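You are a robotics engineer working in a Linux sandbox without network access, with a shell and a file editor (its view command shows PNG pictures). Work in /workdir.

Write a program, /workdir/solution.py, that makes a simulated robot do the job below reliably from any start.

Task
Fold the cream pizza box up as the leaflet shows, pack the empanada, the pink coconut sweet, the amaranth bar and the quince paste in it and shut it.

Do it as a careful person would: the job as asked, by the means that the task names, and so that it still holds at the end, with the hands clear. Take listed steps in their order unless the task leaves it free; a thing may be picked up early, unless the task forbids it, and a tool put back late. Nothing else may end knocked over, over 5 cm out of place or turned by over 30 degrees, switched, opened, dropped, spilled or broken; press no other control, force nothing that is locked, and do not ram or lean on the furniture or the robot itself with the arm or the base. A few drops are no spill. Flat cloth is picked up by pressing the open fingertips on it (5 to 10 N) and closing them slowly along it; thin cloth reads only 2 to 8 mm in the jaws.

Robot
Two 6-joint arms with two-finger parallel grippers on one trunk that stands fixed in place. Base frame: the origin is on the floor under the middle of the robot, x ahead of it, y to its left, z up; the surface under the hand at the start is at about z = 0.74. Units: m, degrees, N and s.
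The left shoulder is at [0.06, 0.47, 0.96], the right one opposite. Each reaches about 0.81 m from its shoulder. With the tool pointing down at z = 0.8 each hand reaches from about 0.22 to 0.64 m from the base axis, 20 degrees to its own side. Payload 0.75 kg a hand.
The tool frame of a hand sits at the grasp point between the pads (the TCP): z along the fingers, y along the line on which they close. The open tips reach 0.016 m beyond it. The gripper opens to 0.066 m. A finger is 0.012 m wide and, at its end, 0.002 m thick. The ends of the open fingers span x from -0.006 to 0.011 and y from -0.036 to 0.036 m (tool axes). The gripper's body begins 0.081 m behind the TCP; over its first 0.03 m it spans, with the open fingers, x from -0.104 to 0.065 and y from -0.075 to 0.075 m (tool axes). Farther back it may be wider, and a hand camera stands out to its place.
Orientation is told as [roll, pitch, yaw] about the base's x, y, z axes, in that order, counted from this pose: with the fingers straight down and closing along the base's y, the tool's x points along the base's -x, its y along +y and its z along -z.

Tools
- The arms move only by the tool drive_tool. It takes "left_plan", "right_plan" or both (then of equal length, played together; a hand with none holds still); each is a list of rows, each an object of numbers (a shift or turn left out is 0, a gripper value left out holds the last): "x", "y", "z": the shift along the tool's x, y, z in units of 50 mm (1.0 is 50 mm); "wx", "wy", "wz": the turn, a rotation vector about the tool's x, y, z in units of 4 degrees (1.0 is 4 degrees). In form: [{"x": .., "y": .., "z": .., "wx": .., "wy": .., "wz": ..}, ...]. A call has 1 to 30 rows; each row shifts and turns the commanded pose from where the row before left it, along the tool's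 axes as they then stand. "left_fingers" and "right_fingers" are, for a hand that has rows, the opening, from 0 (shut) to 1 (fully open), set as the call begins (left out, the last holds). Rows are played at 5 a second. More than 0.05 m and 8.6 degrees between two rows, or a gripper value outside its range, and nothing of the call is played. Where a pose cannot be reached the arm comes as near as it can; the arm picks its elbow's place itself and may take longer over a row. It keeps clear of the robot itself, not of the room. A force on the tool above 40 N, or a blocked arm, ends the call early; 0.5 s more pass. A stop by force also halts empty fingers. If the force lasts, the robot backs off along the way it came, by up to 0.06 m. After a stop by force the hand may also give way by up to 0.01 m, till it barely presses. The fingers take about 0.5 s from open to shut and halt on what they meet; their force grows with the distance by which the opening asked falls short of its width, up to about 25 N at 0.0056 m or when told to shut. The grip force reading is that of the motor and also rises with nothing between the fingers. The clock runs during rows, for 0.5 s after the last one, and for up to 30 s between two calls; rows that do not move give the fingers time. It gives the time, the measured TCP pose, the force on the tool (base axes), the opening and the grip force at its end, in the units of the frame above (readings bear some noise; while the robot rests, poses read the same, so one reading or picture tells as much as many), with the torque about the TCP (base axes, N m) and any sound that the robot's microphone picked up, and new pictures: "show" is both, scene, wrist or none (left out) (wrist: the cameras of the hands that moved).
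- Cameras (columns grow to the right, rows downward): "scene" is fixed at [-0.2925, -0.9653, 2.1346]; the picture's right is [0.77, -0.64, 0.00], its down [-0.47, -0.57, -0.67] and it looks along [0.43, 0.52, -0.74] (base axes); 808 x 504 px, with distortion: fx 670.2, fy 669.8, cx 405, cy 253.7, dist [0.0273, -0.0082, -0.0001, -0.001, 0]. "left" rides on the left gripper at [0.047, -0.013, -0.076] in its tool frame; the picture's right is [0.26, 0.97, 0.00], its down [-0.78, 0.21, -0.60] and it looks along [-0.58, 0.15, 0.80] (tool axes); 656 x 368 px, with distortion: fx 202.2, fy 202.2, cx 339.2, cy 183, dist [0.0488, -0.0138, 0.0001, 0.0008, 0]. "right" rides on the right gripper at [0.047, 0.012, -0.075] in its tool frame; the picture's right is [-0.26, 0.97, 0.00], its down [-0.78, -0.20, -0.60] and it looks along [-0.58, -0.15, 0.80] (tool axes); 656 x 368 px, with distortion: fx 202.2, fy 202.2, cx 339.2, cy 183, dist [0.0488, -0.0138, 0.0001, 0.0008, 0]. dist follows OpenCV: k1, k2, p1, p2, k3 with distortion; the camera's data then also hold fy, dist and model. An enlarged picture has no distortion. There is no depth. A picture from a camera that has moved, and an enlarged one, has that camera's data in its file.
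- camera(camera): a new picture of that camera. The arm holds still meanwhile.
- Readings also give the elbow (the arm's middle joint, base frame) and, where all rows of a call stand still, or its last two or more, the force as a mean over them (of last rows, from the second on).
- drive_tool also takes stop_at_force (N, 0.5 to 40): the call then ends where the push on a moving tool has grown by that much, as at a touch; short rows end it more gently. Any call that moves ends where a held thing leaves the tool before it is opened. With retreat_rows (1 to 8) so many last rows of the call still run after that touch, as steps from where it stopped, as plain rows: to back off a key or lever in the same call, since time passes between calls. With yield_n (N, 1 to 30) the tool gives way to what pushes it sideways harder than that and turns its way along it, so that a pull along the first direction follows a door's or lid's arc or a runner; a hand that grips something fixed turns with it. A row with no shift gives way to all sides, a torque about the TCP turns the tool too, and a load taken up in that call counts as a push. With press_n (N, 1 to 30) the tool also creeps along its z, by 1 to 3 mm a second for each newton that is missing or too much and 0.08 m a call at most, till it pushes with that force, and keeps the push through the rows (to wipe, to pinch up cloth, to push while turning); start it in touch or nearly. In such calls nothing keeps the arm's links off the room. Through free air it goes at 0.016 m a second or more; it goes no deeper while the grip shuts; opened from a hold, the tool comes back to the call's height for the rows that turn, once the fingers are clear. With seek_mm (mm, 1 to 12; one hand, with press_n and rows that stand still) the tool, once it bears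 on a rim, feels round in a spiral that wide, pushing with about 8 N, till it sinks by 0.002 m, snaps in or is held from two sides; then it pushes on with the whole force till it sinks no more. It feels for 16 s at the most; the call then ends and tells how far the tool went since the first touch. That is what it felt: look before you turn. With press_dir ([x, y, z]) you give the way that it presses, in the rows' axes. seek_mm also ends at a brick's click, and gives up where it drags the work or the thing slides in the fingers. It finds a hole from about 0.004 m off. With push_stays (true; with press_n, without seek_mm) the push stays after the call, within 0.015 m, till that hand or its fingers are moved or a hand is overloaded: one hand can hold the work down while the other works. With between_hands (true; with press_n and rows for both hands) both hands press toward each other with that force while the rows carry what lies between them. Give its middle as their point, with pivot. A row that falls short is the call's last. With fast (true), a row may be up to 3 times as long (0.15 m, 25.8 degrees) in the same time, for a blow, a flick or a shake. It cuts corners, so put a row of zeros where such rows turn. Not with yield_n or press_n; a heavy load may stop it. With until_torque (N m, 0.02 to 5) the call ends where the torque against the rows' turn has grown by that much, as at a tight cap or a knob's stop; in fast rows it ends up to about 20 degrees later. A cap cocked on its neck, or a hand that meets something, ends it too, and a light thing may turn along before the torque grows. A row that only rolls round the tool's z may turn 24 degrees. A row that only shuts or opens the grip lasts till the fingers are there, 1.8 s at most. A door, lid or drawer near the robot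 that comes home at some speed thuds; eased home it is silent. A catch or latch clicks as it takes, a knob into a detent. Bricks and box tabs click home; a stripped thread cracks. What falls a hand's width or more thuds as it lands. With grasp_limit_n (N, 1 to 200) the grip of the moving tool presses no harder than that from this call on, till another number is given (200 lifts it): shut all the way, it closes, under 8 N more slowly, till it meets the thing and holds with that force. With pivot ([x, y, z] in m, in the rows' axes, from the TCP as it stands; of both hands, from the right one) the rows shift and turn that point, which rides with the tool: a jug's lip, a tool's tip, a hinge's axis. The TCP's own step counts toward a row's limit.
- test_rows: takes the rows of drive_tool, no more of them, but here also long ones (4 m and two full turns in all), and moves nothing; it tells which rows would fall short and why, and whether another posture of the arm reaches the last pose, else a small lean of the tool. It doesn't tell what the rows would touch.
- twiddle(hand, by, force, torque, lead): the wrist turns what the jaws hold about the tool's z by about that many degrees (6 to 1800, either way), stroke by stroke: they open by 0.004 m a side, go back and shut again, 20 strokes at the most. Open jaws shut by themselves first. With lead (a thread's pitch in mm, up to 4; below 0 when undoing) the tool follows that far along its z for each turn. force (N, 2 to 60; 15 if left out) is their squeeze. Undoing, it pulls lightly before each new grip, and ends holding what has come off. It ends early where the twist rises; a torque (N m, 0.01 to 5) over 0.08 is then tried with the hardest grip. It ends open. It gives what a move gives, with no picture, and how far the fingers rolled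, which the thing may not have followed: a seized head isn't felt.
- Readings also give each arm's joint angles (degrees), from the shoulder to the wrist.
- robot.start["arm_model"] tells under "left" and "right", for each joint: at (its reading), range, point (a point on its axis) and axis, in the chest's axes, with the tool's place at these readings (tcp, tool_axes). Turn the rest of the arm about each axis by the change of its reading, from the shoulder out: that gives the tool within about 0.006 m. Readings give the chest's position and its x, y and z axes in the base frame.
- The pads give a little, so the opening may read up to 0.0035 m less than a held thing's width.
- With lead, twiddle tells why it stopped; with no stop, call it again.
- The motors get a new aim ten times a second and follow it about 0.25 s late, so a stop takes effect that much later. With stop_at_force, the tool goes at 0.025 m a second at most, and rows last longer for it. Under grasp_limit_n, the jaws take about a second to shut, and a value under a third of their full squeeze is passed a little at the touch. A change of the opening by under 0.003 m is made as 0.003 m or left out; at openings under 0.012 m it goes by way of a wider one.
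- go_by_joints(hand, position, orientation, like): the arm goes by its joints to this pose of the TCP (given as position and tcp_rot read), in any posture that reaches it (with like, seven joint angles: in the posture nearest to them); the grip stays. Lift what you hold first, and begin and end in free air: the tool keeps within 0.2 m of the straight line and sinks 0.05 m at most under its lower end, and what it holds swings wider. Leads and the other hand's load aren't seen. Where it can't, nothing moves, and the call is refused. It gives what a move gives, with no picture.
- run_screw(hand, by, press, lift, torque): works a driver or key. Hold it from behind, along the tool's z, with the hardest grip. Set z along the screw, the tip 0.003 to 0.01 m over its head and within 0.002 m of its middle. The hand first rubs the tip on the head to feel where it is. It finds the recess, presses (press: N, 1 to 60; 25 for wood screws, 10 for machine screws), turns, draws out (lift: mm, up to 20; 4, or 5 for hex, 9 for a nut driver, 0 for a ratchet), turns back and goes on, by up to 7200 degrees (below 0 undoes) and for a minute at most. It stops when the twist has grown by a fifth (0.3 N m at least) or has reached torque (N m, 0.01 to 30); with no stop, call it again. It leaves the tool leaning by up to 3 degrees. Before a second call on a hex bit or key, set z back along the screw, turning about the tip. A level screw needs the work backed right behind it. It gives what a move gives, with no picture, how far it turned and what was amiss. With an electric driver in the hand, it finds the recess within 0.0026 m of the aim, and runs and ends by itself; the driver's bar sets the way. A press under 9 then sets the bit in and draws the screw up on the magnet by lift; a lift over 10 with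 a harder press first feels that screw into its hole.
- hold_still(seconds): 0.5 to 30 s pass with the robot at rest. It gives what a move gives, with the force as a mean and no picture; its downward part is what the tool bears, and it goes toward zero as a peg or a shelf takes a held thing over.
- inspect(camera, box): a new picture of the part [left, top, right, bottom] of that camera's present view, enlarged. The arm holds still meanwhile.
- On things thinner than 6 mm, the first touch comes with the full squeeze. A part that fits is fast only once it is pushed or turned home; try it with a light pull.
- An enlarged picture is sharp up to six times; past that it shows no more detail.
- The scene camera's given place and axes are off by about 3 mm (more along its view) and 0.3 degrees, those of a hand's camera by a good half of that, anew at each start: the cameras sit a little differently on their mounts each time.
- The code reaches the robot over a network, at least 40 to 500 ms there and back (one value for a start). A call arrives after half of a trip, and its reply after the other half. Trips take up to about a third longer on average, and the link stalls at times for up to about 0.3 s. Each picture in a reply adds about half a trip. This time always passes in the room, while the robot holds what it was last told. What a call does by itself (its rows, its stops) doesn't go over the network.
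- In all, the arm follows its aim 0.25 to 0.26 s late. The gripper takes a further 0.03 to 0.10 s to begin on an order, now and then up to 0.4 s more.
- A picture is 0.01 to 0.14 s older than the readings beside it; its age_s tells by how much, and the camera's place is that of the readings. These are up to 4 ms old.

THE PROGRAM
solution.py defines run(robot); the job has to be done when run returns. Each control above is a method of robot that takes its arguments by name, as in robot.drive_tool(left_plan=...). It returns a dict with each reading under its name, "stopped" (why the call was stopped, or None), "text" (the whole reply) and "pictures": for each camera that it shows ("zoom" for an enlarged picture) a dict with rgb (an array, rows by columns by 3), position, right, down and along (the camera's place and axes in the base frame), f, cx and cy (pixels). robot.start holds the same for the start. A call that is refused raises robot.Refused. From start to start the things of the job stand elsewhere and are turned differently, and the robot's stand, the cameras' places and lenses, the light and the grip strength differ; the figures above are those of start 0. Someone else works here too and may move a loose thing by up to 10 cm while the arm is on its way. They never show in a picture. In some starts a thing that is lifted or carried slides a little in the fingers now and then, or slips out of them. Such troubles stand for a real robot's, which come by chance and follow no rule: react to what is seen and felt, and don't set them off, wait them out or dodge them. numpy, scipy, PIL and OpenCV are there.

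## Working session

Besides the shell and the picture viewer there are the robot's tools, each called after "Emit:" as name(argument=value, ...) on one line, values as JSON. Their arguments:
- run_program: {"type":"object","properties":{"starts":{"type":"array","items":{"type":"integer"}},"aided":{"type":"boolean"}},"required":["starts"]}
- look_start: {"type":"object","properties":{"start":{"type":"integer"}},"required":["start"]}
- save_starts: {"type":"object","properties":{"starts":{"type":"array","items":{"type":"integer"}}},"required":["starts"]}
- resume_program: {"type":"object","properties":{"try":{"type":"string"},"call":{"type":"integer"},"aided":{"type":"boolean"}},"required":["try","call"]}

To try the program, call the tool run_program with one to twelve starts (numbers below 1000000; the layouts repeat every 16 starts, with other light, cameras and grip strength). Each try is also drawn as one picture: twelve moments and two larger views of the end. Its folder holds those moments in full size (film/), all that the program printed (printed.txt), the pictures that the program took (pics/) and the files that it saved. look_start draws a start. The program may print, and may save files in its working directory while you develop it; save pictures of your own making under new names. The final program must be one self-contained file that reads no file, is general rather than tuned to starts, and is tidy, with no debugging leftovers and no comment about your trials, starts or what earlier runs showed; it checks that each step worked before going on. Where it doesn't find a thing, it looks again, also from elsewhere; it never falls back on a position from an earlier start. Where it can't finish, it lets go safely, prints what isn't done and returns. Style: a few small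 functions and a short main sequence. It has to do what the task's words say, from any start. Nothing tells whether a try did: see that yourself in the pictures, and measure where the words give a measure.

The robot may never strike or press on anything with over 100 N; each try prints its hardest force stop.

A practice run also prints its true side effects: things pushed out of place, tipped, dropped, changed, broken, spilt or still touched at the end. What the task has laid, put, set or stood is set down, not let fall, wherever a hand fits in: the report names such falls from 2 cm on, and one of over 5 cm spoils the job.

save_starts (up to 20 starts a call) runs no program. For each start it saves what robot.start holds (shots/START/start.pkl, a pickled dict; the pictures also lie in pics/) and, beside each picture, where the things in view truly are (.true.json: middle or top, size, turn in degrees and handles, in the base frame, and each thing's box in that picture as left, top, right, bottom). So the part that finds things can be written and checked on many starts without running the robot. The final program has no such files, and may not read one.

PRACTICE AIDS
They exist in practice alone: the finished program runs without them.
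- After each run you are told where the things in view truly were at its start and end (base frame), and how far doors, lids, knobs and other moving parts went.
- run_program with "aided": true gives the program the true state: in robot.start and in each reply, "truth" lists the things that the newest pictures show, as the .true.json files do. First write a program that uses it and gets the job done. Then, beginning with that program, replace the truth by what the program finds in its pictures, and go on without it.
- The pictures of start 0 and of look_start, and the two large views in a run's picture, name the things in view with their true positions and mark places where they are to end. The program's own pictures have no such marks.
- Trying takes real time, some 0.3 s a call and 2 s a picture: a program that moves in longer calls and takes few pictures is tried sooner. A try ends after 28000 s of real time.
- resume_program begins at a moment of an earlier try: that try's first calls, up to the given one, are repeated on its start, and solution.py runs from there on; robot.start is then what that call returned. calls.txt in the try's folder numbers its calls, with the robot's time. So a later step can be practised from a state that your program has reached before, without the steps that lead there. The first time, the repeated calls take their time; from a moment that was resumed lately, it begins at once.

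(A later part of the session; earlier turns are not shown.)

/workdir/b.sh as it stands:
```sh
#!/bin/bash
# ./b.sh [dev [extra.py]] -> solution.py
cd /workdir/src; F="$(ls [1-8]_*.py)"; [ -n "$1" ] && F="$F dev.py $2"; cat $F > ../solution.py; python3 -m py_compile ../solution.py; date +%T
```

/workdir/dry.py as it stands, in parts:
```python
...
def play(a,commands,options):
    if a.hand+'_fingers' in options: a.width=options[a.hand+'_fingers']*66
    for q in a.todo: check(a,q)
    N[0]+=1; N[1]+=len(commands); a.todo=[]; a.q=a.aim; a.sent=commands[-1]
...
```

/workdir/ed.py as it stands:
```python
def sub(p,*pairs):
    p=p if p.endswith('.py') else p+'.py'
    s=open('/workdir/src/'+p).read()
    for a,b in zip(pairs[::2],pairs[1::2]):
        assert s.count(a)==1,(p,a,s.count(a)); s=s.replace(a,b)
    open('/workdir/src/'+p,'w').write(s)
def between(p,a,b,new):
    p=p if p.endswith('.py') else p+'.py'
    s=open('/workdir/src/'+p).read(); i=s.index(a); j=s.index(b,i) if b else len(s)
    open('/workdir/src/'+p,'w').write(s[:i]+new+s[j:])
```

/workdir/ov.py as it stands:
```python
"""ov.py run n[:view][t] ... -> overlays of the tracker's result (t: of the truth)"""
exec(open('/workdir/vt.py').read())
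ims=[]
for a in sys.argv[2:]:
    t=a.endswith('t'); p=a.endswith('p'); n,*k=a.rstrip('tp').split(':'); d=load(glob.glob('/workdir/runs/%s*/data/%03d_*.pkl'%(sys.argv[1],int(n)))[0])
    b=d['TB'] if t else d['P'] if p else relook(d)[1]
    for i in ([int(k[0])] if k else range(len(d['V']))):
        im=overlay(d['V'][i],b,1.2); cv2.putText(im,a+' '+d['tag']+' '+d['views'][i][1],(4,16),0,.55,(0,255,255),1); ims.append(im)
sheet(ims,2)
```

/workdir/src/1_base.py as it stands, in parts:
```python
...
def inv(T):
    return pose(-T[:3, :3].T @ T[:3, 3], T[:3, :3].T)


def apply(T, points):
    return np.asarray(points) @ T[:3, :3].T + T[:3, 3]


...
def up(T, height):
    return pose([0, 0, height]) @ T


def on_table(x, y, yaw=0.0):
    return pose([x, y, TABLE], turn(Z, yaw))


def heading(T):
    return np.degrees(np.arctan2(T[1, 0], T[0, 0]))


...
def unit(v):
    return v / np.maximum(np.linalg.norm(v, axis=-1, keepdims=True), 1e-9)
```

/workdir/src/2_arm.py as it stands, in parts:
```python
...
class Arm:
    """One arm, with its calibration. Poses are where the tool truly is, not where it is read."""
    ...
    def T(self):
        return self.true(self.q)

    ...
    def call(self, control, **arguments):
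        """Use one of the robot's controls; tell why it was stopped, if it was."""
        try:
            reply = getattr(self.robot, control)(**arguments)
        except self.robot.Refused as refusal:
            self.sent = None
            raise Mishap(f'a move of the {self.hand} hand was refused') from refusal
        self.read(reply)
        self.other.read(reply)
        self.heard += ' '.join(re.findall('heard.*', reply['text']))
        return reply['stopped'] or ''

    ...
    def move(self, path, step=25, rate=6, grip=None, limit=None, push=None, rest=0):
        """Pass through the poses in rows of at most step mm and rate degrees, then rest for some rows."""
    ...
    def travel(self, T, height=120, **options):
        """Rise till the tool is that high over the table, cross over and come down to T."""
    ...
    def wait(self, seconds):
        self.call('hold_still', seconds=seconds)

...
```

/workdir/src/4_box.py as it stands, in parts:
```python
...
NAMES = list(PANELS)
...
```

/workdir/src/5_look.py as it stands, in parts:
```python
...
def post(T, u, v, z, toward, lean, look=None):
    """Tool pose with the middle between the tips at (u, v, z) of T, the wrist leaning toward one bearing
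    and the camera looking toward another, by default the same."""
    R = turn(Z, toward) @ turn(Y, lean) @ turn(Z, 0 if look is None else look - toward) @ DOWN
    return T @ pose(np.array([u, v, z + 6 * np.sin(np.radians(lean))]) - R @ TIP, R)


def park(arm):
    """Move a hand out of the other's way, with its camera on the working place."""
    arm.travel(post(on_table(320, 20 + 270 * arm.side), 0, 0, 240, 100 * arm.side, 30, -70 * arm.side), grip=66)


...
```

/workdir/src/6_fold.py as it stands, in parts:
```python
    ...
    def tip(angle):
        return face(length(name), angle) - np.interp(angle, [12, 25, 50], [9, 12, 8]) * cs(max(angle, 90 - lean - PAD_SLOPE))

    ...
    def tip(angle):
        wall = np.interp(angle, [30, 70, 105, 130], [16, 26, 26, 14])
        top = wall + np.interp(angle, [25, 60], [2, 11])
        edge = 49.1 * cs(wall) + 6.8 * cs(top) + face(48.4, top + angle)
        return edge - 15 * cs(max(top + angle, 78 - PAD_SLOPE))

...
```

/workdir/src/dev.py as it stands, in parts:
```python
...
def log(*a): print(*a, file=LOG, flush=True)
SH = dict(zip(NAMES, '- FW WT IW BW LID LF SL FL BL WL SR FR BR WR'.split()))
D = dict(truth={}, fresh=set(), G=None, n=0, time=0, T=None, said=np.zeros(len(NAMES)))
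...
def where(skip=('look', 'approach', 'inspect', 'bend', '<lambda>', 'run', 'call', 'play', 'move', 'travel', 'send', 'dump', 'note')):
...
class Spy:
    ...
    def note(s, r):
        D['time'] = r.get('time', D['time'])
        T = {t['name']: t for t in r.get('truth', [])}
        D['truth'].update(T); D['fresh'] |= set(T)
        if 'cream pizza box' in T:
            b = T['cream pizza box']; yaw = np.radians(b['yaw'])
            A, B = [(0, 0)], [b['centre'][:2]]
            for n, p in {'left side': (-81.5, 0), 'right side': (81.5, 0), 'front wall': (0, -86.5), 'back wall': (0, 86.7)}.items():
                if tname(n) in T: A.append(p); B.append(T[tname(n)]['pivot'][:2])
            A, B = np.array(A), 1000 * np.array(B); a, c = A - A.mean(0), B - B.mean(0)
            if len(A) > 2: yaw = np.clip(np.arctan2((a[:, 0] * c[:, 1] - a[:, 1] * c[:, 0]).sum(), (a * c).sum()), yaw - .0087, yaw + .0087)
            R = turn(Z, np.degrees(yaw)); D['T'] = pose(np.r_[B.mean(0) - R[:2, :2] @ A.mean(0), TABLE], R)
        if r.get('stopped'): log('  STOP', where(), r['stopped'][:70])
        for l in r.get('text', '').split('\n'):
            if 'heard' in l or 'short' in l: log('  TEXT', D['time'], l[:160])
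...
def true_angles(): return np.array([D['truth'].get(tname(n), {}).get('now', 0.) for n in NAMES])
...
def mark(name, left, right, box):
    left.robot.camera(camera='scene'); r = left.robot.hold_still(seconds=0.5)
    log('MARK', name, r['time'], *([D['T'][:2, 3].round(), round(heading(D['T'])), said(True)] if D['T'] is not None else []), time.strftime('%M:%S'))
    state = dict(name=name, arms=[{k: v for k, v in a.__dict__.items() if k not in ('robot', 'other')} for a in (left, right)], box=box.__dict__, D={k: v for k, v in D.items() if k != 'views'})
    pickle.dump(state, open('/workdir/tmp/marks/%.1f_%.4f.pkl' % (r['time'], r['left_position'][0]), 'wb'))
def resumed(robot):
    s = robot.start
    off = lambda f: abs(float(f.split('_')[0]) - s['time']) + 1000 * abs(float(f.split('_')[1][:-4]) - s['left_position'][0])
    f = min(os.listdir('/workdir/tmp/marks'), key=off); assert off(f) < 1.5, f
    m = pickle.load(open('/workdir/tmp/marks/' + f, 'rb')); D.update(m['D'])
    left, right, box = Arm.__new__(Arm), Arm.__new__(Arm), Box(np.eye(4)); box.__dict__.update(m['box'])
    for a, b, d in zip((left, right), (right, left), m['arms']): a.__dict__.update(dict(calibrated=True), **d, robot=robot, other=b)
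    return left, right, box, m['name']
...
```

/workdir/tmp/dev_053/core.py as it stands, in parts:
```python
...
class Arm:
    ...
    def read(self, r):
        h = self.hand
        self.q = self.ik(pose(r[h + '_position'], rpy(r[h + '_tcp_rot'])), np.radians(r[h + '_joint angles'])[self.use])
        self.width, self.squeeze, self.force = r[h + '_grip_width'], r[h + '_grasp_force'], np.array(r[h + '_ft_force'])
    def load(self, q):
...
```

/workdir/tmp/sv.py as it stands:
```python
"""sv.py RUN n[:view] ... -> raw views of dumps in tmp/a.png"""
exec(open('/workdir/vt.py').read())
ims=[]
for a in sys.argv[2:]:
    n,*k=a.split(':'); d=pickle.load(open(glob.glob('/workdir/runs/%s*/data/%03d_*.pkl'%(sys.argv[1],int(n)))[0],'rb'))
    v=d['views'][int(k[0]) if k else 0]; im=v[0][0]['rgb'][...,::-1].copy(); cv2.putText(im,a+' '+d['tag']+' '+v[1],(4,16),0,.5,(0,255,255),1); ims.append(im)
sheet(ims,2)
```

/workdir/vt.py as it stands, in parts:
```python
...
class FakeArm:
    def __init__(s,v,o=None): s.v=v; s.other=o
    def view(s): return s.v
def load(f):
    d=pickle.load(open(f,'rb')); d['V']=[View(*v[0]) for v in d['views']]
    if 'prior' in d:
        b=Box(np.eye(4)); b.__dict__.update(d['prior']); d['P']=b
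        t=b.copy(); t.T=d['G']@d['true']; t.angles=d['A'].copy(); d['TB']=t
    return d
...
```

```bash
cd /workdir && for s in 3 6 7 8 9; do echo "=== $s"; grep -vE "^[0-9]+ sweep:S[LR]|^cal" runs/061_start$s/log.txt | cut -c1-150 | awk 'NR<=62'; done
```

```text
=== 3
3 bring  moved [40 -3 11] | OFF [-5  0 -1]
5 bring  moved [ 1 -4 12]
7 bring  moved [33  1  8]
9 bring  moved [ 0 -2  6]
MARK calibrate_left 173.7 [393. 120.] 7  01:36
12 bring  moved [18  0  4]
14 bring  moved [-1 -2  4]
16 bring  moved [11 -1  3]
MARK calibrate_right 301.6 [393. 121.] 2  03:20
22 crimp:SR SR8
24 crimp:SL SL13
39 turn_ear:left  | OFF [0 1 0] FR-7
40 turn_ear:left SL78 BL75 | OFF [1 1 0] FR-7
41 turn_ear:righ  | OFF [1 1 0] FR-7
42 turn_ear:righ SR75 BR78 | OFF [0 0 0] FR-7
MARK fold_sides 519.5 [393. 117.] 4 SL78 FL-9 BL75 SR75 FR-11 BR78 07:19
44 bring  moved [0 0 3]
46 crimp:IW BL62 BR64
47 crimp:IW IW14
49 crimp:IW WT3 IW31
51 turn_ear:left FL78
53 turn_ear:righ SL84
54 turn_ear:righ FR80
56 hold SR84
58 curl_front FW11 IW88
MARK fold_front_ears 725.3 [381.  44.] 2 FW11 WT3 IW88 SL84 FL78 BL61 SR84 FR80 BR62 11:13
  STOP roll_front stopped in row 5 (right hand): the held thing left the tool; the comma
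63 press_front FW90 WT60 IW120 SL88 FL90 SR88 FR90
  TEXT 834.4 heard: click, click
MARK fold_front 838.5 [379.  19.] 1 FW90 WT78 IW101 SL89 FL90 BL61 SR89 FR90 BR62 13:29
66 pinch_ear:left BL96 moved [-1 -7  7]
68 pinch_ear:righ BR99
MARK fold_back_ears 897.4 [379.  13.] 9 FW90 WT78 IW102 SL88 FL90 BL96 SR89 FR90 BR99 14:41
70 bring  moved [-10  59   9]
72 bring  moved [-10  59   9]
74 bring  moved [-10  58   9]
76 bring  moved [-10  58   9]
78 bring  moved [-10  58   9]
80 bring  moved [-10  58   9]
82 bring  moved [-10  58   9]
84 bring  moved [-10  58   9]
86 bring  moved [-10  59   9]
88 bring  moved [-10  58   9]
MISHAP the box does not slide to its working place bring:796<fold_lid_panels:1337 FW90 WT78 IW102 SL88 FL90 BL96 SR89 FR90 BR99
91 bring  moved [-10  58   9]
93 bring  moved [-10  59   9]
95 bring  moved [-10  59   9]
97 bring  moved [-10  59   9]
99 bring  moved [-10  59   9]
101 bring  moved [-10  59   9]
103 bring  moved [-10  58   9]
105 bring  moved [-9 58  9]
107 bring  moved [-10  59   9]
109 bring  moved [-10  59   9]
MISHAP the box does not slide to its working place bring:796<fold_lid_panels:1337 FW90 WT78 IW102 SL88 FL90 BL96 SR89 FR90 BR99
112 bring  moved [-10  59   9]
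114 bring  moved [-10  59   9]
116 bring  moved [-10  58   9]
118 bring  moved [-10  59   9]
120 bring  moved [-10  58   9]
122 bring  moved [-10  58   9]
124 bring  moved [-9 59  9]
=== 6
3 bring  moved [11 -7  2]
MARK calibrate_left 141.4 [410. 111.] 4  00:56
6 bring  moved [ 0 -3  3]
8 bring  moved [9 0 2]
MARK calibrate_right 274.8 [391. 118.] 2  02:42
14 crimp:SR SR13
16 crimp:SL SL13
31 turn_ear:left  | OFF [0 0 0] FR-11
32 turn_ear:left SL79 BL78 | OFF [ 0 -1  0] FR-11
33 turn_ear:righ  | OFF [0 0 0] FR-11
34 turn_ear:righ SR75 BR80 | OFF [0 0 0] FR-11
MARK fold_sides 529.0 [389. 116.] 4 SL79 FL-10 BL78 SR75 FR-14 BR80 07:07
38 bring  moved [7 1 2]
42 crimp:IW BL65 BR64
43 crimp:IW IW15
45 crimp:IW IW27
47 turn_ear:left FL79
49 turn_ear:righ SL85
50 turn_ear:righ FR78
52 hold SR84
54 curl_front FW7 IW71
MARK fold_front_ears 818.1 [376.  40.] 1 FW7 WT2 IW71 SL85 FL79 BL64 SR84 FR78 BR64 12:02
59 press_front FW90 WT18 IW134 SL89 FL90 SR89 FR90 | OFF [-1 -8  0] WT+39 IW-13
  STOP press_front stopped in row 3 (left hand): the force on the tool passed its limit a
MISHAP the left hand met something play:261<move:246<press_front:981<fold_front:1322 FW90 WT16 IW136 SL89 FL90 BL64 SR89 FR90 BR64
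60 find:IW FW52 WT7 IW86 SL85 FL83 SR84 moved [ 5 36  2] | OFF [-4 -1 -1] WT+7 IW-18
61 bring  | OFF [-2 -1 -1] WT+8 IW-18
62 bring  moved [9 2 2] | OFF [-1 -1  0] WT+9 IW-17
63 bring FR82 | OFF [ 0 -1  0] WT+14 IW-12
64 bring  | OFF [ 0 -1  0] WT+14 IW-12
65 hold  | OFF [-1 -1  0] WT+14 IW-12
66 roll_front  | OFF [-1 -1  0] WT+13 IW-12
67 press_front FW19 FL78 FR95 moved [6 5 4] | OFF [-1  2  0] FW+70 WT+51 IW+36 FL+11
MISHAP the tabs of the inner wall are not in their slots press_front:985<fold_front:1322 FW19 WT7 IW82 SL58 FL78 BL64 SR84 FR98 BR64
68 find:IW IW73 FR79 | OFF [-1  0  0] IW+18
69 bring  | OFF [-1 -1  0] IW+89
70 bring  moved [15  2  3] | OFF [-1 -1  0] IW+80
71 bring  | OFF [-1 -1  0] FW+34 WT+15 IW+80
72 bring  moved [-2 -1  3] | OFF [-1 -1  0] FW+34 WT+16 IW+80
73 bring  | OFF [ 0 -1  0] IW+80
74 bring  moved [12  2  3] | OFF [-1 -1  0] IW+80
75 bring  | OFF [-1 -1  0] FW+35 WT+16 IW+80
76 bring  | OFF [ 0 -1  0] FW+35 WT+16 IW+80
77 hold  | OFF [ 0 -1  0] FW+36 IW+78
78 roll_front  | OFF [-2 -1  0] FW+36 IW+79
79 press_front IW86 FR98 moved [5 5 3] | LOST [-6 -5 -3] FW+72 WT+50 IW+35 SL+30 FL+12 SR+6 FR-8
MISHAP the box is not where it was approach:692<press_front:976<fold_front:1322 FW18 WT7 IW86 SL59 FL78 BL64 SR82 FR99 BR64
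FAILED fold_front
=== 7
3 bring  moved [ 5 -2  7]
MARK calibrate_left 117.2 [401. 127.] 1  00:58
MARK calibrate_right 167.2 [401. 127.] 1  01:38
8 crimp:SR SR12
10 crimp:SL SL12
25 turn_ear:left  | OFF [0 0 0] FL-14
26 turn_ear:left SL79 BL76 | OFF [-1  0  0] FL-14
27 turn_ear:righ  | OFF [0 0 0] FL-14
28 turn_ear:righ SR76 BR78 | OFF [0 0 0] FL-14
MARK fold_sides 377.5 [397. 127.] 2 SL79 FL-13 BL76 SR76 FR-12 BR78 05:42
32 crimp:IW BL65 BR64
33 crimp:IW IW16
35 crimp:IW IW34
37 turn_ear:left SL76 FL79
39 turn_ear:righ SL84
40 turn_ear:righ FR79
42 hold SR85
44 curl_front FW10 IW90
MARK fold_front_ears 576.6 [384.  47.] 1 FW10 IW90 SL84 FL79 BL64 SR85 FR79 BR63 09:29
49 press_front FW88 IW132 SL88 FL89 SR88 FR89 | OFF [ 0 -2  0] WT+59 IW-11
  STOP press_front stopped in row 3 (left hand): the force on the tool passed its limit a
MISHAP the left hand met something play:261<move:246<press_front:981<fold_front:1322 FW88 IW131 SL88 FL89 BL64 SR88 FR89 BR63
50 find:IW IW91 SL84 FL82 SR85 moved [ 8 28  3] | OFF [-4 -2  0] IW-22
51 bring FW50 FR83 | OFF [-1  0  0] WT+19 IW-17
52 bring  | OFF [ 0 -1  0] WT+19 IW-17
53 bring  | OFF [-1  0  0] WT+18 IW-17
54 bring  moved [11  1  2] | OFF [0 0 0] WT+18 IW-17
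55 bring  | OFF [0 0 0] WT+19 IW-16 FR-6
56 bring  | OFF [ 0 -1  0] WT+18 IW-16 FR-6
57 hold  | OFF [-1  1  0] WT+18 IW-16
58 roll_front  | OFF [0 0 0] WT+17 IW-16
59 press_front FW26 SR92 FR95 moved [5 0 3] | OFF [-4  1  0] FW+63 WT+56 IW+30
  STOP press_front stopped in row 4 (left hand): the force on the tool passed its limit a
MISHAP the left hand met something play:261<move:246<press_front:984<fold_front:1322 FW26 IW90 SL33 FL82 BL64 SR92 FR95 BR63
60 find:IW IW85 SL44 SR78 FR76 moved [-25  22   2] | OFF [ 2 -1  1] SL+42
61 bring  | OFF [ 1 -1  0] SL+43
62 bring  moved [19  2  6] | OFF [0 0 0] SL+43
63 bring FL76 | OFF [2 2 0] FW+39 WT+43 IW+101 SL+44 FL+7
64 bring  | OFF [2 1 0] FW+39 WT+44 IW+102 SL+45 FL+8
65 bring  | OFF [1 0 1] IW+102
66 bring  moved [11  0  2] | OFF [0 0 0] IW+102
67 bring  | OFF [2 1 0] FW+42 WT+48 IW+105 SL+47 FL+9
68 bring  | OFF [1 1 0] FW+42 WT+49 IW+107 SL+48 FL+9
69 hold  | OFF [3 2 1] FW+42 IW+108 SL+49 FL+8
70 roll_front  | OFF [ 2 -1  0] FW+42 WT+50 IW+108 SL+49
71 press_front  | LOST [ 4 -4  0] FW+61 WT+57 IW+35 SL+43 FL+14 SR+11 FR+13
MISHAP the box is not where it was approach:692<press_front:976<fold_front:1322 FW28 IW85 SL45 FL76 BL64 SR78 FR76 BR63
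FAILED fold_front
=== 8
3 bring  moved [  9 -13   9]
MARK calibrate_left 114.3 [411. 119.] 7  00:55
6 bring  moved [16  0  4]
8 bring  moved [ 0 -1  3]
10 bring  moved [12 -1  2]
MARK calibrate_right 234.7 [410. 130.] 3  02:38
16 crimp:SR SR13
18 crimp:SL SL11 moved [6 1 0]
33 turn_ear:left  | OFF [0 0 0] FR-10
34 turn_ear:left SL78 BL74 | OFF [0 0 0] FR-10
35 turn_ear:righ  | OFF [0 0 0] FR-10
36 turn_ear:righ SR74 BR77 | OFF [0 0 0] FR-10
MARK fold_sides 440.7 [415. 127.] 2 SL78 FL-7 BL74 SR74 FR-10 BR77 06:31
40 crimp:IW BL64 BR65
41 crimp:IW IW14
43 crimp:IW WT3 IW31
45 turn_ear:left SL75 FL77
47 turn_ear:righ SL84
48 turn_ear:righ FR78 | OFF [ 0 -1  1] IW+6
50 hold SR81 BR63
52 curl_front FW11 IW88
MARK fold_front_ears 633.6 [398.  50.] 0 FW11 WT3 IW88 SL84 FL77 BL63 SR81 FR78 BR63 10:09
57 press_front FW90 WT60 IW120 SL88 FL90 SR88 FR90
  TEXT 727.6 heard: click, click
  STOP press_front stopped in row 2 (right hand): the force on the tool passed its limit 
MISHAP the right hand met something play:261<move:246<press_front:986<fold_front:1322 FW90 WT79 IW100 SL89 FL90 BL63 SR89 FR90 BR63
58 find:IW  moved [ 2  8 -1]
MARK fold_front 759.0 [401.  32.] 0 FW90 WT79 IW100 SL89 FL90 BL63 SR89 FR90 BR63 12:31
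61 pinch_ear:left BL80
63 pinch_ear:left BL83
65 pinch_ear:righ BR90
MARK fold_back_ears 839.6 [401.  29.] 0 FW90 WT79 IW100 SL89 FL90 BL83 SR89 FR90 BR90 14:09
  STOP bring stopped in row 2 (left hand): the force on the tool passed its limit a
MISHAP the left hand met something play:261<move:246<bring:789<fold_lid_panels:1337 FW90 WT79 IW100 SL89 FL90 BL83 SR89 FR90 BR90
69 bring  moved [3 5 0]
71 crimp:WR WR7
73 crimp:WR WR25 moved [-11   0   3]
75 crimp:LF LF12
MISHAP the left wing does not stay folded bend:1269<fold_lid_panels:1341 FW90 WT79 IW100 LF12 SL89 FL90 BL83 SR89 FR90 BR90 WR25
FAILED fold_lid_panels
=== 9
3 bring  moved [-12  -7  -4]
MARK calibrate_left 118.5 [388. 113.] -3  00:43
MARK calibrate_right 193.3 [401. 121.] -3  01:43
10 crimp:SR SR13
12 crimp:SL SL12
MISHAP the left hand cannot reach there joints:163<travel:268<approach:691<sweep:848<bend:1268<fold_sides:1297 SL84 FL-4 SR13
22 bring  moved [-12  -2  -5]
26 bring  moved [-12   0  -2]
37 turn_ear:left SL78 BL77
39 turn_ear:righ SR77 BR78
MARK fold_sides 518.8 [393. 124.] 0 SL78 FL-4 BL77 SR77 FR-6 BR78 07:14
43 crimp:IW BL64 BR66
44 crimp:IW IW15
46 crimp:IW IW31
48 turn_ear:left FL79
50 turn_ear:righ SL84
51 turn_ear:righ FR79
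53 hold SR86
55 curl_front FW7 IW87
MARK fold_front_ears 715.3 [386.  39.] -2 FW7 WT2 IW87 SL84 FL79 BL62 SR85 FR79 BR64 10:53
60 press_front FW91 WT59 IW120 SL88 FL90 FR90
  TEXT 812.1 heard: click, click
MARK fold_front 818.8 [385.  21.] -2 FW90 WT79 IW100 SL89 FL90 BL62 SR89 FR90 BR64 12:57
63 pinch_ear:left BL89
65 pinch_ear:righ BR90
MARK fold_back_ears 874.5 [385.  22.] -2 FW90 WT79 IW100 SL89 FL90 BL89 SR90 FR90 BR90 14:04
69 crimp:WR WR11
71 crimp:LF LF12
73 crimp:WL WL12
76 sweep:WL BL94 WL118 moved [-4 -3 -3]
77 sweep:WL WL162
78 sweep:WL WL96
80 sweep:WR BL91 BR98 WR86 moved [7 5 6] | OFF [-3  1  0] BL+7 BR-6
81 sweep:WR WR163 | OFF [-2  1 -1] BR-6
82 sweep:WR WR96 | OFF [-2  1  0] BR-6
84 sweep:LF LF77
85 sweep:LF LF95
86 sweep:LF LF105
87 sweep:LF LF63
MARK fold_lid_panels 1091.0 [395. -43.] 2 FW90 WT79 IW100 LF63 SL89 FL90 BL91 WL96 SR90 FR90 BR98 WR96 18:17
88 hold BR90
90 lift_lid BW21
92 prop_lid BW43 LID7
MARK open_lid 1181.2 [393. -45.] 2 FW90 WT79 IW100 BW43 LID7 LF64 SL89 FL90 BL89 WL96 SR90 FR90 BR90 WR96 20:14
106 packed amar 0.23 None [ 115 -283    9] 98
  width 34.8 z 15.4
111 put  | OFF [-1 -4  0]
112 put  | OFF [ 0 -4  0]
114 packed empa 0.86 [-2  2  0  0] [-31  31   3] 92
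  width 34.6 z 15.4
117 put  | OFF [ 0 -6  0]
118 put  moved [0 6 0] | OFF [ 0 -5  0]
120 packed amar 0.78 [-1  1  0 -1] [27 30  3] 93
121 hover pink 0.55 [ 0 -5  0  0] [  97 -182    9] 11
  width 44.7 z 14.3
123 put  moved [0 5 0] | OFF [-1 -6  0]
124 put  moved [1 6 0] | OFF [ 0 -4  0]
126 packed pink 0.75 [-1  0  0  0] [-30 -39   3] 103
  width 28.1 z 14.3
129 put  | OFF [ 0 -4  0]
130 put  | OFF [ 0 -6  0]
132 packed quin 0.84 [ 0 -1  0  0] [ 23 -38   3] 92
```

```bash
cd /workdir && ls runs/061_start7 runs/061_start7/film | head -40; sed -n '1,3p;330,334p' runs/061_start7/calls.txt | cut -c1-250; cat src/x_drag.py; cat runs/060_start13/log.txt | cut -c1-200
```

```text
runs/061_start7:
calls.txt
data
film
film.png
log.txt
pics
printed.txt
solution.py

runs/061_start7/film:
00_0s.png
01_36s.png
02_81s.png
03_137s.png
04_185s.png
05_273s.png
06_397s.png
07_554s.png
08_676s.png
09_835s.png
10_930s.png
11_1018s.png
1 0.8 s go_by_joints
2 5.5 s drive_tool
3 6.4 s go_by_joints
330 590.3 s drive_tool
331 591.2 s drive_tool
332 592.6 s drive_tool
333 593.7 s drive_tool
334 594.7 s drive_tool

def run(robot):
    robot = Spy(robot)
    left, right = Arm(robot, 'left'), Arm(robot, 'right'); left.other, right.other = right, left
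    box = Box(on_table(430, 100)); park(right); calibrate(left, box, 30, 4)
    last = {}
    def rd(s, reply, read0=Arm.read): last.update(reply); read0(s, reply)
    Arm.read = rd
    def drag(d, force, opening, lean, side, look=None, v=60):
        T0 = D['G'] @ D['T']; p = apply(T0, v * Y); d = np.r_[d, 0]
        at = lambda p, z: post(on_table(*p[:2]), 0, 0, z, 90, lean, look)
        left.travel(at(p, 13), 40, grip=opening); left.move([at(p, 7), at(p, 3)], step=3); f0 = np.array(last['left_ft_force'])
        left.move(at(p, 3), push=-force * Z); a = left.T; f1 = np.array(last['left_ft_force'])
        left.move(at(p + d, 3), step=10, push=side * unit(d) - force * Z, rest=1); b = left.T; f2 = np.array(last['left_ft_force'])
        left.move(up(left.T, 30)); m = apply(D['G'] @ D['T'], v * Y) - p
        return '%3d/%2d z%.1f F%2d>%2d,%2d' % (m @ unit(d), (b[:3, 3] - a[:3, 3]) @ unit(d), (b[2, 3] - at(p, 3)[2, 3]), f1[2], f2[2], f2 @ unit(d))
    for cfg in [(12, 0, 25, 6), (12, 0, 25, 0), (20, 0, 25, 0), (12, 60, 25, 0), (12, 12, 25, 0), (12, 0, 0, 0), (20, 0, 10, 0), (12, 0, 25, 0, 0), (20, 40, 25, 0)]:
        out = []
        for d in ((0, -40), (0, 40), (-40, 0), (40, 0)):
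            try: out.append(drag(d, *cfg))
            except Mishap as e: out.append(str(e)[-12:])
        log(cfg, ' | '.join(out), D['T'][:2, 3].round(), round(heading(D['T'])))
cal left [ 0.4  0.2  0.3 -3.6 -0.7  0.3] [ 0.  -0.4 -4.   0.2 -0.1 -0.1] [8.6 4.6 0.8]
(12, 0, 25, 6)  27/45 z-0.5 F 5> 7,-10 |  45/46 z-0.9 F 6> 9,-11 |  45/47 z-0.5 F 6> 9,-15 |   9/49 z-0.4 F 5> 3,-11 [396. 114.] 32
(12, 0, 25, 0)  29/35 z-0.4 F 4>10,-8 |  37/38 z-0.8 F 6> 6,-11 |  34/36 z-0.5 F 5> 4,-13 |  29/33 z-0.5 F 3> 9,-11 [385. 129.] 32
(20, 0, 25, 0)  31/32 z-0.7 F13>19,-13 |  39/39 z-0.9 F13>11,-11 |  34/34 z-0.6 F14>10,-13 |  29/30 z-1.0 F12>19,-17 [375. 143.] 32
(12, 60, 25, 0)  29/36 z-0.4 F 4>10,-10 |  36/41 z-0.6 F 6> 4,-10 |  32/35 z-0.1 F 4> 6,-13 |  27/35 z-0.6 F 8> 9,-11 [365. 154.] 33
(12, 12, 25, 0)  29/34 z-0.4 F 4>10,-9 |  39/40 z-0.7 F 6> 4,-9 |  34/37 z-0.5 F 5> 4,-12 |  23/35 z-0.2 F 4> 8,-11 [353. 171.] 35
(12, 0, 0, 0)  31/38 z-0.2 F 9> 8,-11 |  36/37 z-0.2 F10> 4,-11 |  34/38 z-0.0 F12> 4,-11 |  26/39 z-0.1 F 7> 5,-9 [345. 178.] 35
(20, 0, 10, 0)  31/33 z-0.4 F11>19,-15 |  37/38 z-0.6 F13> 9,-12 |  35/36 z-0.3 F11>10,-14 |  31/32 z-0.6 F11>18,-15 [336. 187.] 35
(12, 0, 25, 0, 0)   0/38 z-1.7 F 4> 5,-5 |  34/41 z-2.4 F 4> 1,-7 |  31/40 z-2.4 F 5> 0,-11 |   0/37 z-0.5 F 4> 3,-8 [302. 227.] 36
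  TEXT 337.5 left hand out of reach, approached as far as the arm can: row 2 (row 2: the arm would meet the robot's body; short by 0.01 m and 0.0 degrees)
(20, 40, 25, 0)  33/35 z-0.5 F 6>16,-12 |  39/41 z-0.6 F 6> 9,-11 |  10/ 8 z-0.5 F 8> 5,-10 |  -5/30 z-0.8 F 5>16,-16 [289. 240.] 46
```

```bash
cd /workdir && python3 tmp/sv.py 061_start7 49:0 49:1 && cp tmp/a.png tmp/b.png && python3 tmp/sv.py 061_start6 59:0 59:1 && cp tmp/a.png tmp/c.png && python3 tmp/sv.py 061_start9 60:0 60:1 && python3 -c "
import cv2,numpy as np
cv2.imwrite('/workdir/tmp/a.png',np.vstack([cv2.imread('/workdir/tmp/%s.png'%n) for n in 'bca']))" && python3 - <<'E'
import pickle,glob
for r,n in (('061_start7',49),('061_start6',59),('061_start9',60),('061_start2',49),('061_start3',63),('061_start8',57)):
    d=pickle.load(open(glob.glob(f'/workdir/runs/{r}/data/{n:03d}_*')[0],'rb')); print(r,[(v[1],round(v[3],1)) for v in d['views']], d['A'][1:4])
E
```

```text
061_start7 [('left', 0.0), ('right', 35.4)] [ 87.9  -1.  132. ]
061_start6 [('left', 0.0), ('right', 26.5)] [ 90.4  17.8 134.3]
061_start9 [('left', 0.0), ('right', 8.3)] [ 90.6  59.  120.4]
061_start2 [('left', 0.0), ('right', 8.1)] [ 90.6  58.7 120.7]
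061_start3 [('left', 0.0), ('right', 8.3)] [ 90.5  59.5 120. ]
061_start8 [('left', 0.0), ('right', 8.4)] [ 90.5  59.6 119.8]
```

View /workdir/tmp/a.png

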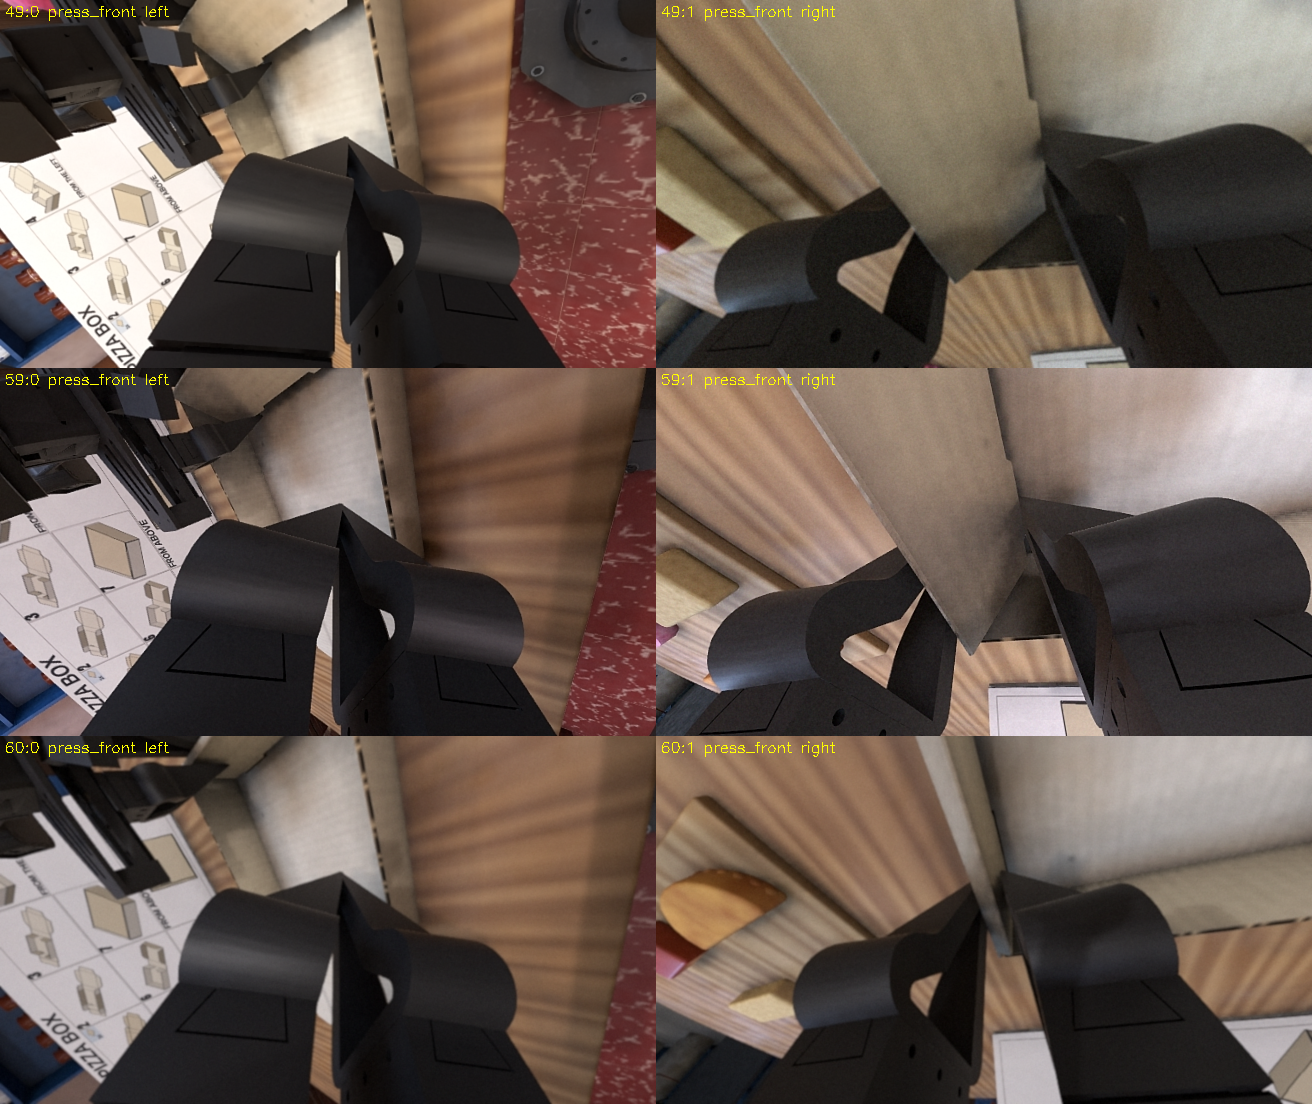

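```bash
cd /workdir && sed -n '/75 crimp/,$p' runs/061_start8/log.txt | cut -c1-150 | head; ls runs/061_start8/film; grep -c . runs/061_start8/calls.txt; python3 tmp/sv.py 061_start8 76:0 77:0 && cp tmp/a.png tmp/b.png && python3 ov.py 061_start0 57:0 57:1 && python3 -c "
import cv2,numpy as np
a,b=[cv2.imread('/workdir/tmp/%s.png'%n) for n in 'ab']; a=cv2.resize(a,None,fx=b.shape[1]/a.shape[1],fy=b.shape[1]/a.shape[1])
cv2.imwrite('/workdir/tmp/a.png',np.vstack([b,a]))"
```

```text
75 crimp:LF LF12
MISHAP the left wing does not stay folded bend:1269<fold_lid_panels:1341 FW90 WT79 IW100 LF12 SL89 FL90 BL83 SR89 FR90 BR90 WR25
FAILED fold_lid_panels
00_0s.png
01_35s.png
02_79s.png
03_140s.png
04_200s.png
05_276s.png
06_411s.png
07_544s.png
08_704s.png
09_838s.png
10_955s.png
11_1030s.png
647Traceback (most recent call last):
  File "/workdir/ov.py", line 6, in <module>
    b=d['TB'] if t else d['P'] if p else relook(d)[1]
                                         ~~~~~~^^^
  File "<string>", line 28, in relook
  File "/workdir/src/5_look.py", line 71, in look
    views, prior = [each.view() for each in (arm, arm.other) if each.calibrated], box.copy()
                                                                ^^^^^^^^^^^^^^^
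AttributeError: 'FakeArm' object has no attribute 'calibrated'
```

```bash
cd /workdir && sed -i 's/    def __init__(s,v,o=None): s.v=v; s.other=o/    def __init__(s,v,o=None): s.v=v; s.other=o; s.calibrated=v is not None/; s/FakeArm(d\[.V.\]\[min(1,len(d\[.V.\])-1)\])/FakeArm(d["V"][1] if len(d["V"])>1 else None)/' vt.py && python3 ov.py 061_start0 57:0 57:1 && python3 -c "
import cv2,numpy as np
a,b=[cv2.imread('/workdir/tmp/%s.png'%n) for n in 'ab']; a=cv2.resize(a,(b.shape[1],b.shape[0]))
cv2.imwrite('/workdir/tmp/a.png',np.vstack([b,a]))" && echo ok
```

```text
ok
```

View /workdir/tmp/a.png

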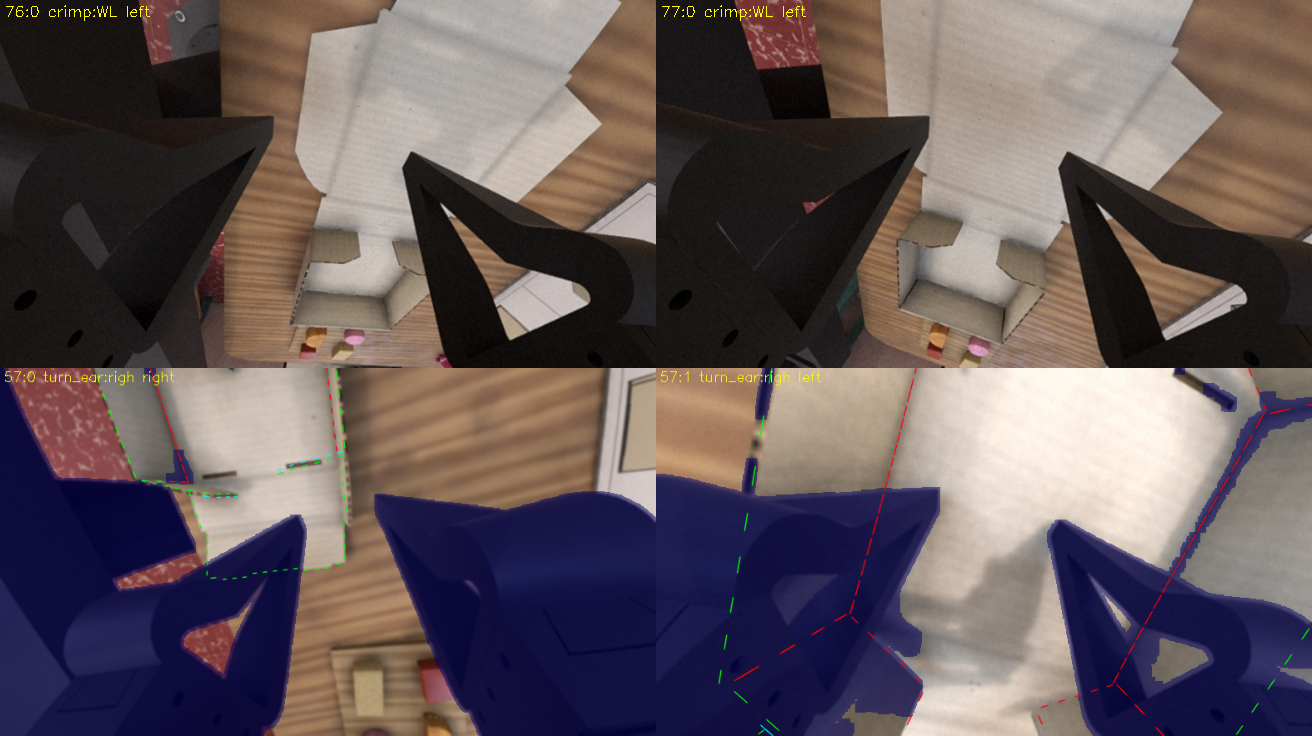

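```bash
cd /workdir
cat > tmp/e.py <<'E'
from ed import *
sub('2_arm', '''        self.heard += ' '.join(re.findall('heard.*', reply['text']))
        return reply['stopped'] or \'\'''', '''        self.heard += ' '.join(re.findall('heard.*', reply['text']))
        stopped = reply['stopped'] or ''
        for arm in (self, self.other):
            if f'{arm.hand} hand' in stopped:
                arm.sent = None
        return stopped''',
"limit=None, push=None, rest=0):", "limit=None, push=None, press=None, rest=0):",
'''        self.play(commands[1:] + commands[-1:] * rest, options)
''', '''        if press is not None:
            options.update(press_n=press, press_dir=(-self.T[2, :3]).tolist(), push_stays=True)
        self.play(commands[1:] + commands[-1:] * rest, options)
        self.crept = press is not None
''', "        if self.sent is None:\n            self.aim, self.way", "        if self.sent is None or self.crept and press is None:\n            self.aim, self.way",
"self.aim, self.sent, self.way, self.heard = self.q, None, np.zeros(6), ''", "self.aim, self.sent, self.crept, self.way, self.heard = self.q, None, False, np.zeros(6), ''")
sub('dev', "view0 = Arm.view\n", '''TRACE = open('trace.txt', 'a')
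call0 = Arm.call
def dev_traced(arm, control, **k):
    out = call0(arm, control, **k); r = D['reply']; f = sys._getframe(1)
    while f.f_code.co_name in ('call', 'play', 'move', 'travel', 'send', 'wait', 'dev_traced'): f = f.f_back
    s = '%6.1f %s:%d %s%s' % (r['time'], where(), f.f_lineno, arm.hand[0], {'drive_tool': len(k.get(arm.hand + '_plan', [])), 'go_by_joints': 'J'}.get(control, 'W'))
    if D['T'] is not None and D['G'] is not None:
        B = inv(D['G'] @ D['T']); I = lambda v: ','.join('%.0f' % x for x in v); P = lambda v: '%.0f,%.0f,%.1f' % tuple(v)
        A = true_angles(); old = D.get('traced', 0 * A); D['traced'] = np.where(np.abs(A - old) > 1, A, old); b = np.r_[D['T'][:2, 3], heading(D['T'])]
        s += ' +[%s] -[%s] w%.1f g%.0f F[%s]' % (P(apply(B, arm.tip(1))), P(apply(B, arm.tip(-1))), arm.width, r[arm.hand + '_grasp_force'], I(r[arm.hand + '_ft_force']))
        s += ' |F|%.0f/%.0f ' % tuple(np.linalg.norm(r[a.hand + '_ft_force']) for a in (arm, arm.other))
        s += ' '.join('%s%d' % (SH[n], round(a)) for n, a, o in zip(NAMES, A, old) if abs(a - o) > 1)
        if np.abs((b - D.get('box', 0 * b)) / [1.5, 1.5, 1]).max() > 1: s += ' box' + I(b); D['box'] = b
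    print(s, out[:40], file=TRACE, flush=True); return out
Arm.call = dev_traced
view0 = Arm.view
''', "        D['time'] = r.get('time', D['time'])\n", "        D['time'] = r.get('time', D['time']); D['reply'] = r\n", "'dump', 'note')", "'dump', 'note', 'wait')",
"D={k: v for k, v in D.items() if k != 'views'}", "D={k: v for k, v in D.items() if k not in ('views', 'reply')}", "dict(calibrated=True)", "dict(calibrated=True, crept=False)")
E
PYTHONPATH=. python3 tmp/e.py; cat > src/x_hold.py <<'E'

def run(robot):
    robot = Spy(robot); left, right, box, name = resumed(robot)
    park(right); robot.camera(camera='scene')
    def drag(d, ff, press, opening=0, v=-35, spin=0, lean=25):
        T0 = D['G'] @ D['T']; p = apply(T0, v * Y); d = np.r_[d, 0]
        at = lambda p, z, a=0: post(on_table(*p[:2], a), 0, 0, z, 90, lean)
        k = dict(push=-ff * Z) if ff else dict(press=press)
        left.travel(at(p, 13), 70, grip=opening); left.move([at(p, 7), at(p, 3)], step=3); t = D['time']
        left.move(at(p, 3), rest=0 if ff else 3, **k); a = left.T; f1 = np.array(D['reply']['left_ft_force']); t = D['time'] - t
        if press and not D.get('shown'): log(D['reply']['text'][:400]); D['shown'] = 1
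        left.move(at(p + d, 3, spin), step=10, rate=3, rest=1, **k); b = left.T; f2 = np.array(D['reply']['left_ft_force'])
        left.move(up(left.T, 20)); T1 = D['G'] @ D['T']; m = apply(T1, v * Y) - p
        return '%3d/%2d a%.1f t%.1f F%2d>%2d|%2d' % (m @ unit(d), (b[:3, 3] - a[:3, 3]) @ unit(d), heading(T1) - heading(T0), t, f1[2], f2[2], np.linalg.norm(f2))
    for cfg in [(20, 0), (26, 0), (0, 4), (0, 8), (0, 12), (20, 0, 0, 30), (0, 8, 0, 30), (0, 8, 0, 220), (0, 8, 40, 0)]:
        out = []
        for d in ((0, -30), (0, 30), (30, 0), (-30, 0)):
            try: out.append(drag(d, *cfg))
            except Mishap as e: out.append(str(e)[-12:])
            if abs(D['T'][1, 3] - 13) > 45 or abs(D['T'][0, 3] - 379) > 45: break
        log(cfg, ' | '.join(out), D['T'][:2, 3].round(), round(heading(D['T'])))
        try:
            p = np.array([379, 13]) - D['T'][:2, 3]
            if np.linalg.norm(p) > 12: drag(p, 0, 10, 0, 60)
        except Mishap: pass
    for cfg in [(20, 0, 60, 20), (0, 8, 60, 20), (0, 14, 60, 20), (0, 8, 60, 160)]:
        log(cfg, ' | '.join(drag((0, 0.01), *cfg, spin=s) for s in (-12, 12)), D['T'][:2, 3].round(), round(heading(D['T'])))
E
./b.sh dev x_hold.py; cat at.sh; grep MARK runs/061_start3/log.txt | cut -c1-40; grep -n " 897.[0-9] s" runs/061_start3/calls.txt
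```

```text
20:39:51
#!/bin/bash
cd /workdir; for D in $(ls -td runs/*/); do t=$(grep "^MARK $1 " $D/log.txt 2>/dev/null | tail -1 | cut -d' ' -f3); if [ -n "$t" ]; then echo $(basename $D) $(awk -v t=$t '$4=="hold_still" && ($2-t)^2<0.02 {print $1}' $D/calls.txt); break; fi; done
MARK calibrate_left 173.7 [393. 120.] 7 
MARK calibrate_right 301.6 [393. 121.] 2
MARK fold_sides 519.5 [393. 117.] 4 SL78
MARK fold_front_ears 725.3 [381.  44.] 2
MARK fold_front 838.5 [379.  19.] 1 FW90
MARK fold_back_ears 897.4 [379.  13.] 9 
521:521 897.4 s hold_still
```

Emit:
resume_program(try="061_start3", call=521, aided=true)

```text
start 3: the program ran to its end; ended at 1370 s after 346 calls; force stops 0; side effects: none; picture: runs/062_start3/film.png
truly, at the start (base frame, m): cream pizza box middle [0.431, 0.072, 0.741], turned 29.0 degrees; empanada middle [0.427, -0.345, 0.759], turned -157.0 degrees; cream pizza box inside top [0.43, 0.074, 0.743], turned 29.0 degrees; pink coconut sweet middle [0.387, -0.268, 0.759], turned 113.0 degrees; amaranth bar middle [0.482, -0.228, 0.758], turned -161.0 degrees; quince paste middle [0.521, -0.303, 0.758], turned -153.0 degrees; cream pizza box left side middle [0.338, 0.021, 0.741], turned to 0.0 degrees (shut 90.0, open 0.0); cream pizza box left back ear middle [0.285, 0.118, 0.741], turned to 0.0 degrees (shut 90.0, open 0.0); cream pizza box back wall middle [0.377, 0.17, 0.741], turned to -0.0 degrees (shut 90.0, open 0.0); cream pizza box left front ear middle [0.393, -0.078, 0.741], turned to -0.0 degrees (shut 90.0, open 0.0); cream pizza box front wall middle [0.485, -0.025, 0.741], turned to -0.0 degrees (shut 90.0, open 0.0); cream pizza box wall top middle [0.498, -0.05, 0.741], turned to -0.0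 degrees (shut 90.0, open 0.0); cream pizza box right side middle [0.524, 0.124, 0.741], turned to 0.0 degrees (shut 90.0, open 0.0); cream pizza box left lid wing middle [0.24, 0.219, 0.741], turned to 0.0 degrees (shut 90.0, open 0.0); cream pizza box right back ear middle [0.47, 0.22, 0.741], turned to 0.0 degrees (shut 90.0, open 0.0); sweets board middle [0.454, -0.285, 0.744], turned 113.0 degrees
truly, at the end (base frame, m): cream pizza box middle [0.411, -0.04, 0.742], turned 9.0 degrees; empanada middle [0.427, -0.345, 0.759], turned -157.0 degrees; cream pizza box inside top [0.41, -0.038, 0.743], turned 9.0 degrees; pink coconut sweet middle [0.387, -0.268, 0.759], turned 113.0 degrees; amaranth bar middle [0.482, -0.228, 0.758], turned -161.0 degrees; quince paste middle [0.521, -0.303, 0.758], turned -153.0 degrees; cream pizza box lid middle [0.378, 0.175, 0.741], turned to 0.0 degrees (shut 90.0, open 0.0); cream pizza box back wall middle [0.394, 0.07, 0.742], turned to -0.0 degrees (shut 90.0, open 0.0); cream pizza box right back ear middle [0.45, 0.053, 0.765], turned to 85.1 degrees (shut 90.0, open 0.0); cream pizza box left back ear middle [0.344, 0.037, 0.767], turned to 85.1 degrees (shut 90.0, open 0.0); cream pizza box right lid wing middle [0.472, 0.193, 0.742], turned to 0.1 degrees (shut 90.0, open 0.0); cream pizza box left lid wing middle [0.282, 0.164, 0.742], turned to 0.1 degrees (shut 90.0, open 0.0); cream pizza box lid flap middle [0.362, 0.275, 0.742], turned to 0.0 degrees (shut 90.0, open 0.0); cream pizza box right side middle [0.491, -0.027, 0.766], turned to 91.5 degrees (shut 90.0, open 0.0); cream pizza box left side middle [0.329, -0.052, 0.766], turned to 88.5 degrees (shut 90.0, open 0.0); cream pizza box inner wall middle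 [0.423, -0.119, 0.768], turned to 102.0 degrees (shut 90.0, open 0.0)
truly, parts that move: cream pizza box left side turns from 90 (shut) to 0 (open) degrees: 0 at the start, 0 to 140.1 on the way, 88.5 at the end; cream pizza box left back ear turns from 90 (shut) to 0 (open) degrees: 0 at the start, -11.6 to 159.3 on the way, 85.1 at the end; cream pizza box back wall turns from 90 (shut) to 0 (open) degrees: -0 at the start, -0.1 to 0.1 on the way, -0 at the end; cream pizza box left front ear turns from 90 (shut) to 0 (open) degrees: -0 at the start, -20.7 to 135.5 on the way, 89.8 at the end; cream pizza box front wall turns from 90 (shut) to 0 (open) degrees: -0 at the start, -0.1 to 91.6 on the way, 89.6 at the end; cream pizza box wall top turns from 90 (shut) to 0 (open) degrees: -0 at the start, -0 to 79.5 on the way, 76.9 at the end; cream pizza box right side turns from 90 (shut) to 0 (open) degrees: 0 at the start, 0 to 139.7 on the way, 91.5 at the end; cream pizza box left lid wing turns from 90 (shut) to 0 (open) degrees: 0 at the start, 0 to 0.1 on the way, 0.1 at the end
```

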